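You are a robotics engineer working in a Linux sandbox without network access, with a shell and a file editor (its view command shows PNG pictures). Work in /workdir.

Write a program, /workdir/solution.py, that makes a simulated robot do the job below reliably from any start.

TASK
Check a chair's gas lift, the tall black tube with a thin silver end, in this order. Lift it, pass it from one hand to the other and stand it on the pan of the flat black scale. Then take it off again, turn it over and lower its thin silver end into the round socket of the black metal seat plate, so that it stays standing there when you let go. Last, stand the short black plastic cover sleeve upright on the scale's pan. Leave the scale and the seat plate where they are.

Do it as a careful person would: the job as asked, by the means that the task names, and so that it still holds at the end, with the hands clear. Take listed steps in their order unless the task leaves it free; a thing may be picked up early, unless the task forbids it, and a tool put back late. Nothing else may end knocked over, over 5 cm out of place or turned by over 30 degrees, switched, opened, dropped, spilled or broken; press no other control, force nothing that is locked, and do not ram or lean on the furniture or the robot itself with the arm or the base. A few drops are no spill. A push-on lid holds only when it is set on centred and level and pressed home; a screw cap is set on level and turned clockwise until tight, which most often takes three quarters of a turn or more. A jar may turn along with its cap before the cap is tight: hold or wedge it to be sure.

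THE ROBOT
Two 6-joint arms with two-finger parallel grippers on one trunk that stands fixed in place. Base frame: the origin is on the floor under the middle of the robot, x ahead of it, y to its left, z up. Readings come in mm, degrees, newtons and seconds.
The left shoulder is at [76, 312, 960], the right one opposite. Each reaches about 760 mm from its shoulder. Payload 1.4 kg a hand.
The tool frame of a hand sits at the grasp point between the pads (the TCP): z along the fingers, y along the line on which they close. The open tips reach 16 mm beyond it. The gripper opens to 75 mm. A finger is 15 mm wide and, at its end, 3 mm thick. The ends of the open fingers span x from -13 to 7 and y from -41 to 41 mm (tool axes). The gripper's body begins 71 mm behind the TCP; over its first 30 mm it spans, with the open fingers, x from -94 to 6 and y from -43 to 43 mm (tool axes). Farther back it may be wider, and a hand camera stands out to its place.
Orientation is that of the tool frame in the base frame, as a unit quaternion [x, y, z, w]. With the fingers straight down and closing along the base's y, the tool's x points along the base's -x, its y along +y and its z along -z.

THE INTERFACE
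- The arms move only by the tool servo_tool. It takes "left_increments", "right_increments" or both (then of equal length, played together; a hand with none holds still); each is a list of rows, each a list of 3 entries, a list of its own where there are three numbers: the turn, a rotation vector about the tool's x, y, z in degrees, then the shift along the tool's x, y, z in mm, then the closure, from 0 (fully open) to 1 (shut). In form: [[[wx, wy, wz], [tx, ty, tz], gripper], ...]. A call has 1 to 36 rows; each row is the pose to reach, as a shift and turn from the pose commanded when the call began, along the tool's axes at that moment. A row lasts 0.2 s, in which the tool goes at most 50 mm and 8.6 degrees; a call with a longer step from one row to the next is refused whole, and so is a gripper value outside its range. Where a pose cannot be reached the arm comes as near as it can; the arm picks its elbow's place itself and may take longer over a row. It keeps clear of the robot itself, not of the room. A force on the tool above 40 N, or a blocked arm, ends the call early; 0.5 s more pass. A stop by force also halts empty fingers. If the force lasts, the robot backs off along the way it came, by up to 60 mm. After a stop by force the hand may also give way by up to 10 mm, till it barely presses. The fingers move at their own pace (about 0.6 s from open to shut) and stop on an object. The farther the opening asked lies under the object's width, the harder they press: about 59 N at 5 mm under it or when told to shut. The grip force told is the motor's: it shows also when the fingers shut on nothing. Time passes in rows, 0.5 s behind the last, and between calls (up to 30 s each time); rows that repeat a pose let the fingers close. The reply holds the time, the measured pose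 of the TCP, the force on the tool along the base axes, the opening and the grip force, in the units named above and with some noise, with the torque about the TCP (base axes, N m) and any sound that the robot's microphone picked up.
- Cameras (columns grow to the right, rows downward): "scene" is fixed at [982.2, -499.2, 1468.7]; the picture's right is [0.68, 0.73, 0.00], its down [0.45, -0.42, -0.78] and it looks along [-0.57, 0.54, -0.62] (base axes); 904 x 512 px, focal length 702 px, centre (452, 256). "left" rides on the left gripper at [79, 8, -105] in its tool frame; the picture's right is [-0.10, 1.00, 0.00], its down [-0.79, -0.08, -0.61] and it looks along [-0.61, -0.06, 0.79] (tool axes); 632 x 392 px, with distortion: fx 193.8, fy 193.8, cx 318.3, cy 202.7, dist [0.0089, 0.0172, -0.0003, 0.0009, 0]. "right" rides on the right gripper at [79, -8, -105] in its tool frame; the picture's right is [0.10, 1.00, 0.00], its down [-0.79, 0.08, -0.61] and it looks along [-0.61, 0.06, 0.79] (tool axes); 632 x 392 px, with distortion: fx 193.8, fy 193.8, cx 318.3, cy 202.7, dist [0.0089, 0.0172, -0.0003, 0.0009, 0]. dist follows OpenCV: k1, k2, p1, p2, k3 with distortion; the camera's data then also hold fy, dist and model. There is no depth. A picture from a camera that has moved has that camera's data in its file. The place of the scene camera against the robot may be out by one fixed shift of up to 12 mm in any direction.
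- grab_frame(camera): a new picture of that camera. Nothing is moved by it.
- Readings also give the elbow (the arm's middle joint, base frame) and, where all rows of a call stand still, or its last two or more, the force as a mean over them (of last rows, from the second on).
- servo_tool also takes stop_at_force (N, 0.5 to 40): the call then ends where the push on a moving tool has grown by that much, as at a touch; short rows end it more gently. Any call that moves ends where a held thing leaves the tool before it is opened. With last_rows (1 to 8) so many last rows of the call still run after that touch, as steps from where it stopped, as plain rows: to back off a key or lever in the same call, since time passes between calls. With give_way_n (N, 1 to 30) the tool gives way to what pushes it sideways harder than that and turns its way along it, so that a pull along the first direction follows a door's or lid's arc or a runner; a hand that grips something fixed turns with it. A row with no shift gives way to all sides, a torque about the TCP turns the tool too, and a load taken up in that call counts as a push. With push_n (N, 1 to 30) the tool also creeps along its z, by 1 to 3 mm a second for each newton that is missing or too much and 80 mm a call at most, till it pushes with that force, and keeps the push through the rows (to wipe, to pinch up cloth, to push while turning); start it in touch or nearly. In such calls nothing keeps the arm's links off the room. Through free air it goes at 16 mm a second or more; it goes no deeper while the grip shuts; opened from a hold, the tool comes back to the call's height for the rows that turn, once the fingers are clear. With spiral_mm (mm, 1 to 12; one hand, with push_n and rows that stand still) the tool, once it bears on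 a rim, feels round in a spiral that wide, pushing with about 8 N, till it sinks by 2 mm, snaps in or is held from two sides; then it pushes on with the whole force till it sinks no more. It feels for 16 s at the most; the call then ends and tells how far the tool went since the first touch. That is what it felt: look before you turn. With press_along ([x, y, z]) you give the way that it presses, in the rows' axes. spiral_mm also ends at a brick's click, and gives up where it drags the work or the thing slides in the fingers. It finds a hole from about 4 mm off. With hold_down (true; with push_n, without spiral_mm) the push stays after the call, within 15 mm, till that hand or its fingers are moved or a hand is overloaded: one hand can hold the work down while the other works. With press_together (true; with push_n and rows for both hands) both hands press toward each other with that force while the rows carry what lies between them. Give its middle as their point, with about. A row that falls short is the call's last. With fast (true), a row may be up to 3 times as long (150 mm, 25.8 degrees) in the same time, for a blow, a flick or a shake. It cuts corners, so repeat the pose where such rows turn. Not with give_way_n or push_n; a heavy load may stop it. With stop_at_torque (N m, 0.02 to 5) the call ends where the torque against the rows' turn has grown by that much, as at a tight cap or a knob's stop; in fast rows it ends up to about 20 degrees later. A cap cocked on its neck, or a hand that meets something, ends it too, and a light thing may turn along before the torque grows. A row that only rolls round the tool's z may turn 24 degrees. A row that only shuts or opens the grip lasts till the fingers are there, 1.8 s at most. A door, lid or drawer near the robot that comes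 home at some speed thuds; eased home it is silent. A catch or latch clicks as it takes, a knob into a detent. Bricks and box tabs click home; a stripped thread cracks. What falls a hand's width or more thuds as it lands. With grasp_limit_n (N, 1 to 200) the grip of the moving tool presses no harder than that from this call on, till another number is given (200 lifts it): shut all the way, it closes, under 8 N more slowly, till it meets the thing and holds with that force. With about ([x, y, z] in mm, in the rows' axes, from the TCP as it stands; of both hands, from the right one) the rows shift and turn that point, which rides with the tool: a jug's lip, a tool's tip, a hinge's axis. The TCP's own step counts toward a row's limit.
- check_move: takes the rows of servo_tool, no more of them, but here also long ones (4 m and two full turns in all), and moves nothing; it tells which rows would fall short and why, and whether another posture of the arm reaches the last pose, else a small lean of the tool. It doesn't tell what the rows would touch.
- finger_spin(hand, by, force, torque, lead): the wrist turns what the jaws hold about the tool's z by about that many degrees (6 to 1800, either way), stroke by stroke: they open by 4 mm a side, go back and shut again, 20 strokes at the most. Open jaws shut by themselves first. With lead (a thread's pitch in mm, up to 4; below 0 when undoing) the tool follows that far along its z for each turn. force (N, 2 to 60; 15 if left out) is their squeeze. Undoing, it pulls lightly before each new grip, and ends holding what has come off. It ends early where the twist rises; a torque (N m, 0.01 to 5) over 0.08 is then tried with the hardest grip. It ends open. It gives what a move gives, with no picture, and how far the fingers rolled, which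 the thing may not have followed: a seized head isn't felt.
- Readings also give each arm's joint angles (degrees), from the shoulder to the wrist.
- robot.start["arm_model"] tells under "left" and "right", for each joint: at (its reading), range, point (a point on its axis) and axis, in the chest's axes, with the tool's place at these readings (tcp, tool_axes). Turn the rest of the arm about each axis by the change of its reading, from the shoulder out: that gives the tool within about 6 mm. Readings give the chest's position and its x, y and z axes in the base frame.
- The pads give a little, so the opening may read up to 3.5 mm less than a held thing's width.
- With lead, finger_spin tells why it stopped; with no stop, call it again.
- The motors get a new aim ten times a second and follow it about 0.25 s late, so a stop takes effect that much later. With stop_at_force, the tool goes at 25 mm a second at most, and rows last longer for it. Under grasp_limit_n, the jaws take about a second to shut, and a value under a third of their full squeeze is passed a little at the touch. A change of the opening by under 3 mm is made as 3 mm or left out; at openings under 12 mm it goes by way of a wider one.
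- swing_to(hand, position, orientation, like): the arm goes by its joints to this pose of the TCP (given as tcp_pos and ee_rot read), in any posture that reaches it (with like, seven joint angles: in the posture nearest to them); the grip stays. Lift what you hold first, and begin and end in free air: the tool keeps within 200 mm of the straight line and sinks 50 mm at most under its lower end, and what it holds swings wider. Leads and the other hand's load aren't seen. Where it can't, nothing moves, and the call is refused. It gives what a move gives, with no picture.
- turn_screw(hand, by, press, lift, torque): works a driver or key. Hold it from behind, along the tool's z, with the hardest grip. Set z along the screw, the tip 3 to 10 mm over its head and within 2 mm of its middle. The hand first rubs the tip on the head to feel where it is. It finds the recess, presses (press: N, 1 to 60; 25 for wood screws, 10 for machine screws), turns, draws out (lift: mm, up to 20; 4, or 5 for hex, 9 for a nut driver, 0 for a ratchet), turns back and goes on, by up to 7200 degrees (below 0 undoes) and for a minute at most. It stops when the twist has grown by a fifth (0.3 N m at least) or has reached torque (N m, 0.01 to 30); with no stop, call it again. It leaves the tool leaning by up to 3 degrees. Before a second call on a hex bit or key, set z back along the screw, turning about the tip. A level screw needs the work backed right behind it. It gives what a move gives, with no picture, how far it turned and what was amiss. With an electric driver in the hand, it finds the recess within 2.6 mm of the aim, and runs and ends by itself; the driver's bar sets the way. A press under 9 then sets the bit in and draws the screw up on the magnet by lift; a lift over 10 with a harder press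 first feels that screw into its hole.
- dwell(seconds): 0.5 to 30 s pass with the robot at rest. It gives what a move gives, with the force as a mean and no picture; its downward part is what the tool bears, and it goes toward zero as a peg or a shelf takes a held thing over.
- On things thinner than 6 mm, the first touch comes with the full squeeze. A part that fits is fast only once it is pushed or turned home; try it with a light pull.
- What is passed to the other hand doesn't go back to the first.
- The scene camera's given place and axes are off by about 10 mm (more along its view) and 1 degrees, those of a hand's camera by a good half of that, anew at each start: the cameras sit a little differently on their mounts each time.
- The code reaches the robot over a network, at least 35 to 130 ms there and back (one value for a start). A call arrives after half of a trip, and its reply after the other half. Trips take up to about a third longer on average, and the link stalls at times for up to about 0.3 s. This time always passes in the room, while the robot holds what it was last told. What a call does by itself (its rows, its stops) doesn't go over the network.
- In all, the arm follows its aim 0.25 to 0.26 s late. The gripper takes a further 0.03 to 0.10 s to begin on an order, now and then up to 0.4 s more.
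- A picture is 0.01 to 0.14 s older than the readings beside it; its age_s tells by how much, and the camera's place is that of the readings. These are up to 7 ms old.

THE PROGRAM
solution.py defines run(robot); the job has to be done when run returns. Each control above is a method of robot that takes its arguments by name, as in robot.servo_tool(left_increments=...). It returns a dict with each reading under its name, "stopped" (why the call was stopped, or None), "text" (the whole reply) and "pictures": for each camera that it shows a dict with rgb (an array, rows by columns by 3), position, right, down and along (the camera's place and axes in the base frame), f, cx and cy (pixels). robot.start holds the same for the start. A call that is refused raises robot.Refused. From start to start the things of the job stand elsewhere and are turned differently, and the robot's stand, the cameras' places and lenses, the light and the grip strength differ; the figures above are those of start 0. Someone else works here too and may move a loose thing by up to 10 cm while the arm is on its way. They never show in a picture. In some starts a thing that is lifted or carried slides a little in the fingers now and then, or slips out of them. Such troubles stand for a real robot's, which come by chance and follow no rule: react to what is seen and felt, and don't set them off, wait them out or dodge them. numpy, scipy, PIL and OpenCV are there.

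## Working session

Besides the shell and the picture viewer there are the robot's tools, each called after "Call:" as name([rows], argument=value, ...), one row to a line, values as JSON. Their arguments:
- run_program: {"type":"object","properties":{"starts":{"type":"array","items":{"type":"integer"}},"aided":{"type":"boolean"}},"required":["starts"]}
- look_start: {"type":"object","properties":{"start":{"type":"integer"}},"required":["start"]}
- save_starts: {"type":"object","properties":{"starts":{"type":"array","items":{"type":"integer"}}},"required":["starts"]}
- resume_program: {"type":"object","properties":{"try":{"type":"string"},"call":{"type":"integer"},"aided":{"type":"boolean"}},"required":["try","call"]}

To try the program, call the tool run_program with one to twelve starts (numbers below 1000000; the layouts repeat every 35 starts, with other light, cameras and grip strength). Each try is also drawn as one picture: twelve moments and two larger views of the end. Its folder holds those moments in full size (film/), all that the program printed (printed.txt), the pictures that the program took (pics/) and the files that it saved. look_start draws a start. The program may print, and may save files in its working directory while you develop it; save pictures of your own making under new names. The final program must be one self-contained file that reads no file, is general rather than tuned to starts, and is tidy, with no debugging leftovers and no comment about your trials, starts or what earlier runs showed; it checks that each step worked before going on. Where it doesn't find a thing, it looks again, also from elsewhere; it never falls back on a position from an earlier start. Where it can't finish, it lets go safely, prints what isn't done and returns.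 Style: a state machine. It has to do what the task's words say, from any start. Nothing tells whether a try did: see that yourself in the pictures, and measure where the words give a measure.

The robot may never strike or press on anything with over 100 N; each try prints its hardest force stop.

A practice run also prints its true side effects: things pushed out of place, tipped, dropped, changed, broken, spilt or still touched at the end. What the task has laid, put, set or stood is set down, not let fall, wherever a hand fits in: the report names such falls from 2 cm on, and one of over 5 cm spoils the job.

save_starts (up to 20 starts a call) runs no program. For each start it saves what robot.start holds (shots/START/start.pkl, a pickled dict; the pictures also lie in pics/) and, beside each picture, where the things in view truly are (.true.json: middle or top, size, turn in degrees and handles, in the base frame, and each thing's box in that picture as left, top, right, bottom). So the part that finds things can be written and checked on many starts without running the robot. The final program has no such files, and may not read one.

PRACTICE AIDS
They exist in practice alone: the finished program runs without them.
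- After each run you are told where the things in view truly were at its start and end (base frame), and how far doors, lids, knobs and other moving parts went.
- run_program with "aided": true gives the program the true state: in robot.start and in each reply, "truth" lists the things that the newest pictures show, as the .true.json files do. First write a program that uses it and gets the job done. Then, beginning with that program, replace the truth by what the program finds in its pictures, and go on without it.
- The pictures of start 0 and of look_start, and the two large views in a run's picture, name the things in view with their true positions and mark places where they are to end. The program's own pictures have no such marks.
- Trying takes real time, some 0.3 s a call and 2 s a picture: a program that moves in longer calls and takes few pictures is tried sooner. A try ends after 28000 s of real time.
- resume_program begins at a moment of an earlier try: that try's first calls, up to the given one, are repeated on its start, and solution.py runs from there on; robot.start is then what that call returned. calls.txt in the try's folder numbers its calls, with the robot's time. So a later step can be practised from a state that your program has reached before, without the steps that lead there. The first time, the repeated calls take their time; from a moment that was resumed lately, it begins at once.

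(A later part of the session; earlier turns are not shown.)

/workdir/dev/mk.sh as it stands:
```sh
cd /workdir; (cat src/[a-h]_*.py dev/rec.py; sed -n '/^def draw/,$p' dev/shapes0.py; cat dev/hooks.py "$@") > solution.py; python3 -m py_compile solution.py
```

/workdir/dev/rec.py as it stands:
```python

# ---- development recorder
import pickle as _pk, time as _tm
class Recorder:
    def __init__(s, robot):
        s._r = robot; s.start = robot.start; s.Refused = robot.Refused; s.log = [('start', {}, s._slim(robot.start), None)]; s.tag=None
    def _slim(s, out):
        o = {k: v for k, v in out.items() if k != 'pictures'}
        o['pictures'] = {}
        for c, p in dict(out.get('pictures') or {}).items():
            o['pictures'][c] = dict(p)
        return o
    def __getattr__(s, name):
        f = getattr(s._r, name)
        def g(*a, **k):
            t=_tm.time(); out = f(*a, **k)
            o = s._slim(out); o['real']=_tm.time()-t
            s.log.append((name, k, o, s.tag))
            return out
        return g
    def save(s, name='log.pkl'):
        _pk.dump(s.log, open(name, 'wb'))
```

```bash
cd /workdir && cat src/b_shapes.py src/c_vision.py
```

```text
# ---------------------------------------------------------------- the parts (mm, origin under their middle)

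TABLE = 715.0


def rounded_box(width, length, corner, centre=(0, 0), step=2.0):
    """Points round a rounded rectangle and their outward normals, in the plane z = 0."""
    points, normals = [], []
    half = np.array([width, length]) / 2 - corner
    for k, sign in enumerate(((1, 1), (-1, 1), (-1, -1), (1, -1))):
        a = np.radians(90 * k + np.arange(0.5, max(int(corner * 1.6 / step), 1)) * 90 / max(int(corner * 1.6 / step), 1))
        arc = np.c_[np.cos(a), np.sin(a)]
        n = np.array([-np.sin(k * np.pi / 2), np.cos(k * np.pi / 2)])
        count = max(int(2 * half[k % 2] / step), 1)
        run = (np.arange(0.5, count) * 2 * half[k % 2] / count)[:, None] * [-n[1], n[0]]
        points += [half * sign + corner * arc, half * sign + corner * n + run]
        normals += [arc, np.tile(n, (count, 1))]
    points, normals = np.concatenate(points) + centre, np.concatenate(normals)
    return np.c_[points, 0 * points[:, 0]], np.c_[normals, 0 * points[:, 0]]


def slab_outline(rim, bottom, top, eye):
    """The silhouette of an upright prism: its lower edge where it faces the eye, else its upper."""
    points, normals = rim
    facing = ((eye - points) * normals).sum(1) > 0
    return points + np.where(facing, bottom, top)[:, None] * UP, np.cross(UP, normals), normals


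def lathe_outline(profile, eye, step=2.0):
    """The silhouette of a body turned about z, from its (radius, height) corners bottom up."""
    profile = np.array(profile, float)
    runs = np.diff(profile, axis=0)
    faces = np.r_[[[0, -1]], unit(runs)[:, ::-1] * [1, -1], [[0, 1]]]
    toward, away = np.arctan2(eye[1], eye[0]), np.hypot(eye[0], eye[1])
    parts = []
    for (r, z), below, above in zip(profile, faces, faces[1:]):
        if below[0] * above[1] - below[1] * above[0] > 0.3:
            a = toward + np.arange(0, 2 * np.pi, step / r)
            radial = np.c_[np.cos(a), np.sin(a), 0 * a]
            sight = np.c_[away * np.cos(a - toward) - r, 0 * a + eye[2] - z]
            on = radial[(sight @ below) * (sight @ above) < 0]
            mean = unit(below + above)
            parts.append((r * on + z * UP, np.cross(UP, on), mean[0] * on + mean[1] * UP))
    for start, run, face in zip(profile, runs, faces[1:]):
        cosine = (start[0] - face[1] * (eye[2] - start[1]) / max(face[0], 1e-6)) / away
        if abs(cosine) < 1 and run[1] > 2 * step:
            line = start + np.arange(step / 2, run[1], step)[:, None] / run[1] * run
            for a in toward + np.arccos(cosine) * np.array([-1, 1]):
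                radial = np.array([np.cos(a), np.sin(a), 0])
                parts.append((line[:, :1] * radial + line[:, 1:] * UP,
                              np.tile(unit(run[0] * radial + run[1] * UP), (len(line), 1)), np.tile(radial, (len(line), 1))))
    return joined(parts)


def joined(parts):
    return tuple(np.concatenate(column) for column in zip(*parts))


def unhidden(outline, eye, capsules):
    """The outline without the points that have one of the capsules in front of or behind them."""
    far = eye + 2 * (outline[0] - eye)
    keep = (segment_distance(eye, far[:, None], capsules[:, :3], capsules[:, 3:6]) > capsules[:, 6]).all(1)
    return tuple(column[keep] for column in outline)


def only(outline, keep):
    return tuple(column[keep] for column in outline)


def grid_of(xs, ys, zs):
    return np.stack(np.meshgrid(xs, ys, zs), -1).reshape(-1, 3).astype(float)


class Shape:
    """A body's outline for a given eye, capsules round its bulk, and points on its black faces.

    An outline is three arrays: points, tangents, and directions toward the brighter side."""

    capsules = np.zeros((0, 7))
    black = np.zeros((0, 3))
    slab = None
    BALANCE = 0.0
    either_way = False

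    def rough_outline(self, eye):
        return self.outline(eye)


class Round(Shape):
    """A thing that is turned about its z axis, and that the hands take."""

    RADIUS = 0.0

    def radius_at(self, height):
        return self.RADIUS

    def fills(self, gap, height):
        """Whether fingers that are shut on the thing at some height would stand so far apart."""
        return -9 < gap - 2 * self.radius_at(height) < 5


class Lift(Round):
    name = "gas lift"
    LENGTH, TUBE, RADIUS, ROD = 290.0, 191.0, 24.8, 14.0
    WEIGHT, BALANCE, SQUEEZE = 9.3, 118.0, 200
    capsules = np.array([[0, 0, 18, 0, 0, 176, 26], [0, 0, 205, 0, 0, 280, 15.0]])
    black = grid_of([0], [0], np.arange(20, 170, 10))

    def radius_at(self, height):
        return self.ROD if height > self.TUBE else self.RADIUS

    def outline(self, eye):
        tube = lathe_outline([(21.8, 0), (self.RADIUS, 30), (self.RADIUS, self.TUBE)], eye)
        return unhidden(tube, eye, np.array([[0, 0, 200, 0, 0, 280, 17.0]]))


class Rod(Shape):
    """The lift's thin end mirrors the room, so its edges may be lighter or darker."""

    either_way = True

    def outline(self, eye):
        rod = lathe_outline([(Lift.ROD, Lift.TUBE + 8), (Lift.ROD, Lift.LENGTH)], eye)
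        return unhidden(only(rod, rod[0][:, 2] > Lift.TUBE + 8.5), eye, Lift.capsules[:1])


class Cover(Round):
    name = "cover sleeve"
    RADIUS, WALL, LENGTH = 33.3, 62.0, 77.0
    WEIGHT, BALANCE, SQUEEZE = 0.6, 35.0, 14
    capsules = np.array([[0, 0, 26, 0, 0, 51, 39.0]])
    black = grid_of([-12, 12], [-12, 12], [20, 38, 56])

    def outline(self, eye):
        return lathe_outline([(self.RADIUS, 0), (self.RADIUS, self.WALL), (27.8, self.LENGTH)], eye)


class Scale(Shape):
    name = "scale"
    HEIGHT, PAN, PAN_SIZE = 18.0, np.array([0, 18.0, 18.0]), np.array([146.0, 140.0])
    RIM = rounded_box(170, 220, 22)
    slab = np.array([85.0, 110.0, HEIGHT])
    DISPLAY = rounded_box(60, 24, 0.5, (0, -86.2))
    black = grid_of([-65, -22, 22, 65], [-55, -10, 35, 75], [18])

    def rough_outline(self, eye):
        return slab_outline(self.RIM, 0, self.HEIGHT, eye)

    def outline(self, eye):
        rim = slab_outline(self.RIM, 0, self.HEIGHT - 1, eye)
        display = slab_outline((self.DISPLAY[0], -self.DISPLAY[1]), self.HEIGHT, self.HEIGHT, eye)
        return joined([only(rim, (unit(eye - rim[0]) * rim[2]).sum(1) < -0.08), display])


class Plate(Shape):
    name = "seat plate"
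    SOCKET, RIM_HEIGHT, FLOOR_HEIGHT = np.array([0, -45.0, 0]), 62.0, 31.0
    RIM = rounded_box(184, 264, 20)
    slab = np.array([92.0, 132.0, 3.0])
    HANDLE, BORE = rounded_box(62, 32, 5, (201, -45)), rounded_box(28.02, 28.02, 14, SOCKET[:2])
    SLOTS = [rounded_box(9, 22, 0.5, (x, y)) for x in (-68, 68) for y in (-110, 110)]
    capsules = np.array([[0, 52, 38, 0, 52, 45, 35], [0, -45, 35, 0, -45, 45, 27],
                         [-18, -65, 14, -18, 65, 14, 22], [18, -65, 14, 18, 65, 14, 22],
                         [35, -45, 16, 170, -45, 30, 8], [178, -52, 33, 225, -52, 37, 11], [178, -38, 33, 225, -38, 37, 11.0]])
    black = grid_of([-75, -55, 55, 75], [-85, -15, 40, 85], [2])

    def rough_outline(self, eye):
        return slab_outline(self.RIM, 0, 2.5, eye)

    def outline(self, eye):
        slots = [slab_outline((points, -normals), 0, 2.5, eye) for points, normals in self.SLOTS]
        return joined([unhidden(joined([self.rough_outline(eye)] + slots), eye, self.capsules),
                       unhidden(slab_outline(self.HANDLE, 30, 39, eye), eye, self.capsules[[0, 1, 4]]),
                       unhidden(slab_outline(self.BORE, self.RIM_HEIGHT, self.RIM_HEIGHT, eye), eye, self.capsules[:1])])


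class Chest(Shape):
    """The robot's own cross beam, in the base frame: it pins the scene camera to the robot."""

    LOW, HIGH = np.array([-79, -432.9, 794.3]), np.array([162.5, 432.9, 858.0])

    def outline(self, eye):
        size, middle = self.HIGH - self.LOW, (self.HIGH + self.LOW) / 2
        return slab_outline(rounded_box(size[0], size[1], 1, middle[:2], step=8), self.LOW[2], self.HIGH[2], eye)


class Fingers(Shape):
    """The fingers as the hand's own camera sees them, in the tool frame."""

    INNER = np.array([[5, 0, 14.2], [-4.5, 0, 14.3], [-16.8, 0, 0.7], [-43.2, 0, -40]])
    OUTER = np.array([[6.3, 2.7, 14.2], [8.3, 6.4, -15.6], [10.3, 16.3, -45]])
    BULK = np.r_[INNER, OUTER, [[7, 0, 16], [-62, 0, -68], [12, 22, -55], [12, 24, -72], [12, 0, -72], [-50, 24, -72]]]
    BODY = grid_of([-94, 12], [-48, 48], [-104, -62])
    either_way = True

    def __init__(self, gap):
        self.gap = gap

    def sides(self, points):
        return [(points + [0, self.gap / 2, 0]) * [1, side, 1] for side in (-1, 1)]

    def outline(self, eye):
        parts = []
        for line, side in zip(self.sides(self.INNER) + self.sides(self.OUTER), (1.0, -1.0, -1.0, 1.0)):
            for a, b in zip(line, line[1:]):
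                s = np.arange(0.5, np.linalg.norm(b - a), 1.3)[:, None]
                parts.append((a + s * unit(b - a), np.tile(unit(b - a), (len(s), 1)), np.tile([0, side, 0], (len(s), 1))))
        return joined(parts)


# ---------------------------------------------------------------- fitting outlines to pictures

EDGE_BIAS = np.array([0.5, 0.15, 0.15])
WIDE_SEARCH = ((7, 1.1), (4, 0.7), (4, 0.35), (2, 0.2), (2, 0.08))


class Node:
    """A pose with a Gaussian prior, riding on a parent.

    The columns of root are the one-sigma ways it may deviate: a shift in mm, then a turn in
    degrees about its own origin, both in the parent's axes."""

    def __init__(self, mean, root=None, parent=None, shape=None):
        self.parent, self.shape = parent, shape
        self.reset(mean, np.zeros((6, 0)) if root is None else root)

    def reset(self, mean, root):
        self.mean, self.root = mean, root
        self.z, self.covariance = np.zeros(root.shape[1]), np.eye(root.shape[1])

    def commit(self, drift):
        """Make the fitted pose the prior, with its doubt and a drift (a root) on top."""
        variances, ways = np.linalg.eigh(self.root @ self.covariance @ self.root.T + drift @ drift.T)
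        keep = variances > 1e-8
        self.reset(self.local(), ways[:, keep] * np.sqrt(variances[keep]))

    def measured(self, point, height, sigma):
        """Take in that a point which rides on this node is at some height."""
        h = self.motion(point[None])[0, 2]
        gain = self.covariance @ h / (h @ self.covariance @ h + sigma ** 2)
        self.z, self.covariance = self.z + gain * (height - point[2]), self.covariance - np.outer(gain, h @ self.covariance)

    def local(self):
        d = self.root @ self.z
        return pose(rot(d[3:]) @ self.mean[:3, :3], self.mean[:3, 3] + d[:3])

    def world(self):
        return self.local() if self.parent is None else self.parent.world() @ self.local()

    def rides_on(self, other):
        return self is other or (self.parent is not None and self.parent.rides_on(other))

    def motion(self, points):
        """How points that ride on this node move with each of its unknowns."""
        axes = np.eye(3) if self.parent is None else self.parent.world()[:3, :3]
        shift, turn = axes @ self.root[:3], np.radians(axes @ self.root[3:])
        arm = points - self.world()[:3, 3]
        return shift + np.cross(turn.T[None], arm[:, None]).transpose(0, 2, 1)


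def spread(*sigmas, about=(0, 0, 0)):
    """A prior's root from the sigmas of x, y, z and of three turns about a point; zero locks one."""
    root = np.diag(np.array(sigmas, float))
    root[:3, 3:] = np.cross(about, np.radians(root[3:, 3:]).T).T
    return root[:, np.array(sigmas) > 0]


def segment_distance(a, b, c, d):
    """Distances between segments ab and cd (broadcast)."""
    u, v, w = b - a, d - c, a - c
    uu, vv = np.maximum((u * u).sum(-1), 1e-9), np.maximum((v * v).sum(-1), 1e-9)
    uv, uw, vw = (u * v).sum(-1), (u * w).sum(-1), (v * w).sum(-1)
    s = np.clip((uv * vw - vv * uw) / np.maximum(uu * vv - uv * uv, 1e-6), 0, 1)
    t = np.clip((uv * s + vw) / vv, 0, 1)
    s = np.clip((uv * t - uw) / uu, 0, 1)
    return np.linalg.norm(w + s[..., None] * u - t[..., None] * v, axis=-1)


def moved_capsules(T, capsules):
    """Capsules are rows of two end points and a radius."""
    return np.c_[apply(T, capsules[:, :3]), apply(T, capsules[:, 3:6]), capsules[:, 6]]


def capsule_distance(moving, fixed):
    """Distances from each moving capsule to the nearest fixed one."""
    m = moving[..., None, :]
    if len(fixed) == 0:
        return np.full(moving.shape[:-1], np.inf)
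    return (segment_distance(m[..., :3], m[..., 3:6], fixed[:, :3], fixed[:, 3:6]) - m[..., 6] - fixed[:, 6]).min(-1)


class View:
    """One picture, the node of its camera and what is known to stand in the way."""

    BINS = 24

    def __init__(self, picture, node, blockers=None):
        self.node, self.rgb = node, np.asarray(picture["rgb"])[..., :3]
        self.blockers = np.zeros((0, 7)) if blockers is None else blockers
        self.focal = np.array([picture["f"], picture.get("fy", picture["f"])], float)
        self.centre = np.array([picture["cx"], picture["cy"]], float) - 0.5
        self.dist = np.array(picture.get("dist", np.zeros(5)), float)
        grey = self.rgb.astype(np.float32) @ np.float32([0.5, 0.4, 0.1])
        self.grey, self.light = cv2.GaussianBlur(grey, (0, 0), 0.6), cv2.GaussianBlur(grey ** 2, (0, 0), 0.6)
        self.size, self.dark = np.array(self.grey.shape[::-1]), 0.55 * np.percentile(self.grey, 70)
        self.clear = np.zeros(self.grey.shape, np.uint8)
        self.clear[3:-3, 3:-3] = 1
        self.maps = {}

    def eye(self):
        return self.node.world()[:3, 3]

    def pixels(self, local):
        """Pixels of points given in the camera's axes."""
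        xy = np.clip(local[..., :2] / np.maximum(local[..., 2:], 1e-3), -4, 4)
        if self.dist.any():
            k1, k2, p1, p2, k3 = self.dist
            x, y = xy[..., 0], xy[..., 1]
            r = x * x + y * y
            xy = np.stack([x * k + 2 * p1 * x * y + p2 * (r + 2 * x * x),
                           y * k + 2 * p2 * x * y + p1 * (r + 2 * y * y)], -1)
        return np.where(local[..., 2:] > 5, xy * self.focal + self.centre, -1e4)

    def project(self, points):
        return self.pixels(apply(inverse(self.node.world()), points))

    def index(self, uv):
        ij = np.clip(np.rint(uv), 0, self.size - 1).astype(np.intp)
        return ij[..., 1], ij[..., 0]

    def frames(self, points):
        return self.clear[self.index(self.project(points))] > 0

    def sees(self, points, blockers=None):
        """Which points lie in the picture with nothing known in front of them."""
        seen = self.frames(points)
        caps = self.blockers if blockers is None else np.r_[self.blockers, blockers]
        if len(caps) and seen.any():
            d = segment_distance(self.eye(), points[seen][:, None], caps[:, :3], caps[:, 3:6])
            seen[seen] = (d > caps[:, 6]).all(1)
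        return seen

    def normals(self, points, tangents, outward):
        """Pixels of outline points and the outline's outward normals in the picture."""
        uv = self.project(points)
        t = unit(self.project(points + 0.2 * tangents) - uv)
        n = np.stack([t[..., 1], -t[..., 0]], -1)
        return uv, n * np.sign((n * (self.project(points + 0.2 * outward) - uv)).sum(-1, keepdims=True))

    def bins(self, normals):
        return np.rint(np.arctan2(normals[..., 1], normals[..., 0]) / (2 * np.pi) * self.BINS).astype(int) % self.BINS

    def edge_map(self, reach):
        """For each direction, how near each pixel is to an edge that gets brighter that way."""
        if reach not in self.maps:
            level = np.log(cv2.GaussianBlur(self.grey, (0, 0), 0.7) + 25)
            gx, gy = (cv2.Sobel(level, cv2.CV_32F, *d) / 8 for d in ((1, 0), (0, 1)))
            size = np.hypot(gx, gy) + 1e-6
            strength = size ** 2 / (size ** 2 + 0.07 ** 2)
            disc = cv2.getStructuringElement(cv2.MORPH_ELLIPSE, (2 * reach - 1,) * 2)
            layers = []
            for a in np.arange(self.BINS) * 2 * np.pi / self.BINS:
                match = np.exp(14 * ((gx * np.float32(np.cos(a)) + gy * np.float32(np.sin(a))) / size - 1))
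                layer = cv2.dilate(cv2.GaussianBlur(strength * match, (0, 0), 0.8), disc)
                layers.append((cv2.GaussianBlur(layer, (0, 0), 0.6 * reach) * 255).astype(np.uint8) * self.clear)
            self.maps[reach] = np.array(layers)
        return self.maps[reach]

    def find_edges(self, uv, n, reach, either=False):
        """Offsets along the normals to the likeliest edge within reach, and how clear each is."""
        steps = np.arange(-reach - 1, reach + 1.1, 0.5)
        line = uv[:, None] + steps[:, None] * n[:, None]
        side = np.stack([-n[:, 1], n[:, 0]], -1)[:, None]
        profile = sum(cv2.remap(self.light, (line + k * side).astype(np.float32), None, cv2.INTER_LINEAR,
                                borderMode=cv2.BORDER_REPLICATE) for k in (-1, 0, 1)) / 3
        slope = profile[:, 2:] - profile[:, :-2]
        slope = np.abs(slope) if either else slope
        contrast = 0.6 * slope / (profile[:, 1:-1] + 1500)
        mid = slope[:, 1:-1]
        peak = (mid >= slope[:, :-2]) & (mid > slope[:, 2:]) & (mid > 0)
        clarity = contrast[:, 1:-1] ** 2 / (contrast[:, 1:-1] ** 2 + 0.07 ** 2) * peak
        best = (clarity * np.exp(-0.4 * (steps[2:-2] / reach) ** 2)).argmax(1)
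        i = np.arange(len(uv))
        a, b, c = slope[i, best], slope[i, best + 1], slope[i, best + 2]
        fine = np.clip(0.5 * (a - c) / np.minimum(a - 2 * b + c, -1e-6), -0.5, 0.5)
        return steps[2:-2][best] + 0.5 * fine, clarity[i, best]


class Sighting:
    """The outline of one body in one view."""

    def __init__(self, view, body, others=()):
        self.view, self.body, self.others = view, body, others

    def trace(self):
        """Work out which outline points should show, about two pixels apart."""
        view, T = self.view, self.body.world()
        local, tangents, outward = self.body.shape.outline(apply(inverse(T), view.eye()))
        points, tangents = apply(T, local), tangents @ T[:3, :3].T
        uv, n = view.normals(points, tangents, outward @ T[:3, :3].T)
        if isinstance(self.body.shape, Fingers):
            keep = np.ones(len(uv), bool)
        else:
            keep = view.sees(points, np.concatenate(
                [np.zeros((0, 7))] + [moved_capsules(o.world(), o.shape.capsules) for o in self.others]))
        cells = (np.floor(uv / 2.5) @ [1, 4096]) * 8 + view.bins(n) // 4
        keep &= np.isin(np.arange(len(uv)), np.unique(cells, return_index=True)[1])
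        self.local, self.uv, self.n = local[keep], uv[keep], n[keep]
        return len(self.local)

    def measure(self, reach):
        self.edge, self.clarity = np.zeros((0, 2)), np.zeros(0)
        if self.trace():
            offset, self.clarity = self.view.find_edges(self.uv, self.n, reach, self.body.shape.either_way)
            self.edge = self.uv + offset[:, None] * self.n

    def flow(self, nodes):
        """Pixels of the outline points and how they move with the unknowns of the nodes."""
        points = apply(self.body.world(), self.local)
        uv = self.view.project(points[None] + 0.1 * np.eye(4, 3, -1)[:, None])
        slope = (uv[1:] - uv[0]).transpose(1, 2, 0) / 0.1
        parts = [(int(self.body.rides_on(k)) - int(self.view.node.rides_on(k))) for k in nodes]
        return uv[0], np.concatenate([sign * slope @ k.motion(points) if sign else np.zeros((len(points), 2, len(k.z)))
                                      for sign, k in zip(parts, nodes)], 2)

    def support(self):
        """How many outline points lie on an edge, how many should show, and how many are lost in the dark."""
        self.measure(2)
        hits = np.minimum(self.clarity * 2, 1) * np.exp(-0.5 * ((self.edge - self.uv) ** 2).sum(1) / 0.8 ** 2)
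        sides = [self.view.grey[self.view.index(self.uv + step * self.n)] for step in (-3, 3)]
        return hits.sum(), len(hits), (1 - hits) @ (np.maximum(*sides) < self.view.dark)


def support(sightings):
    return np.sum([s.support() for s in sightings], axis=0)


def advance(nodes, step):
    for node in nodes:
        node.z, step = node.z + step[:len(node.z)], step[len(node.z):]


def refine(sightings, nodes, reaches=(5, 3, 2, 2)):
    """Pull the nodes onto the edges; each is left with the covariance of its unknowns.

    A whole outline may look swollen or shifted by a part of a pixel, and that is allowed for."""
    for reach in reaches:
        for s in sightings:
            s.measure(reach)
        for _ in range(3):
            z = np.concatenate([k.z for k in nodes])
            H, g = np.eye(len(z)), -z
            for s in sightings:
                if len(s.local):
                    uv, flow = s.flow(nodes)
                    J, miss = np.einsum("ni,nik->nk", s.n, flow), ((s.edge - uv) * s.n).sum(1)
                    w = s.clarity / (1 + (miss / (0.35 * reach)) ** 2) ** 2 / (0.35 * reach) ** 2
                    bias = EDGE_BIAS * np.c_[np.ones(len(w)), s.n]
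                    both = np.c_[J, miss].T * w
                    sums = both @ np.c_[J, miss] - both @ bias @ np.linalg.solve((bias.T * w) @ bias + np.eye(3), (both @ bias).T)
                    H, g = H + sums[:-1, :-1], g + sums[:-1, -1]
            advance(nodes, np.linalg.solve(H, g))
    covariance, ends = np.linalg.inv(H), np.cumsum([len(k.z) for k in nodes])
    for node, end in zip(nodes, ends):
        node.covariance = covariance[end - len(node.z):end, end - len(node.z):end]


def search(sightings, nodes, rounds=((4, 1.0), (4, 0.45), (2, 0.25), (2, 0.1)), tries=2500):
    """Look through the nodes' priors for where the outlines lie best on edges."""
    random = np.random.default_rng(0)
    for reach, width in rounds:
        live = [s for s in sightings if s.trace()]
        if not live:
            return
        z = np.concatenate([k.z for k in nodes])
        steps = random.normal(size=(tries, len(z))) * width * random.uniform(0.3, 1.3, (tries, 1))
        steps[0] = 0
        score = -0.5 * ((z + steps) ** 2).sum(1)
        for s in live:
            stride = len(s.local) // 90 + 1
            uv, flow = (a[::stride] for a in s.flow(nodes))
            rows, cols = s.view.index(uv + (flow @ steps.T).transpose(2, 0, 1))
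            score += s.view.edge_map(reach)[s.view.bins(s.n[::stride]), rows, cols].sum(1) * stride / 255
        advance(nodes, steps[score.argmax()])


def blackness(view, body):
    """The share of a body's black faces that is clearly darker than the table round it."""
    T = body.world()
    points = apply(T, body.shape.black)
    points = points[view.sees(points)]
    ring = turn_about(2, np.arange(0, 360, 10))[:, :, 0] * np.tile([120, 200], 18)[:, None] + [T[0, 3], T[1, 3], TABLE]
    ring = ring[view.sees(ring)]
    if len(points) == 0 or len(ring) == 0:
        return 0.0
    table = np.percentile(view.grey[view.index(view.project(ring))], 65)
    return float(np.mean(view.grey[view.index(view.project(points))] < 0.7 * table))


def scan(view, shape, rests, area, ground, count=8, step=8.0, tile=128.0):
    """The places where the shape's outline best meets edges.

    rests are the poses to try at each spot; ground gives the spots' heights, nan where there is no room."""
    to_camera, edges, found = inverse(view.node.world()), view.edge_map(4), []
    offsets = grid_of(*[np.arange(-tile / 2, tile / 2, step)] * 2, [0])
    for centre in grid_of(np.arange(area[0], area[1], tile) + tile / 2, np.arange(area[2], area[3], tile) + tile / 2, [TABLE]):
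        rise = ground(centre + offsets) - TABLE
        spots = (offsets + rise[:, None] * UP)[np.isfinite(rise)]
        if len(spots) == 0 or not view.sees(centre + 1.5 * offsets[::7] + 20 * UP).any():
            continue
        for rest in rests:
            T = shifted(rest, centre)
            outline = shape.rough_outline(apply(inverse(T), view.eye()))
            points, tangents, outward = only(outline, np.linspace(0, len(outline[0]) - 1, 40).astype(int))
            points = apply(T, points)
            bins = view.bins(view.normals(points, tangents @ T[:3, :3].T, outward @ T[:3, :3].T)[1])
            local = apply(to_camera, points).astype(np.float32) + (spots @ to_camera[:3, :3].T).astype(np.float32)[:, None]
            rows, cols = view.index(view.pixels(local))
            score = edges[bins, rows, cols].sum(1) / np.maximum(view.clear[rows, cols].sum(1), 28)
            found.append((score.max(), shifted(T, spots[score.argmax()])))
    best = []
    for _, T in sorted(found, key=lambda f: -f[0]):
        if all(d > 30 or a > 20 for d, a in (gap_between(T, B) for B in best)):
            best.append(T)
        if len(best) == count:
            break
    return best
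```

```bash
cd /workdir && sh dev/mk.sh && wc -l solution.py
```

```text
2277 solution.py
```

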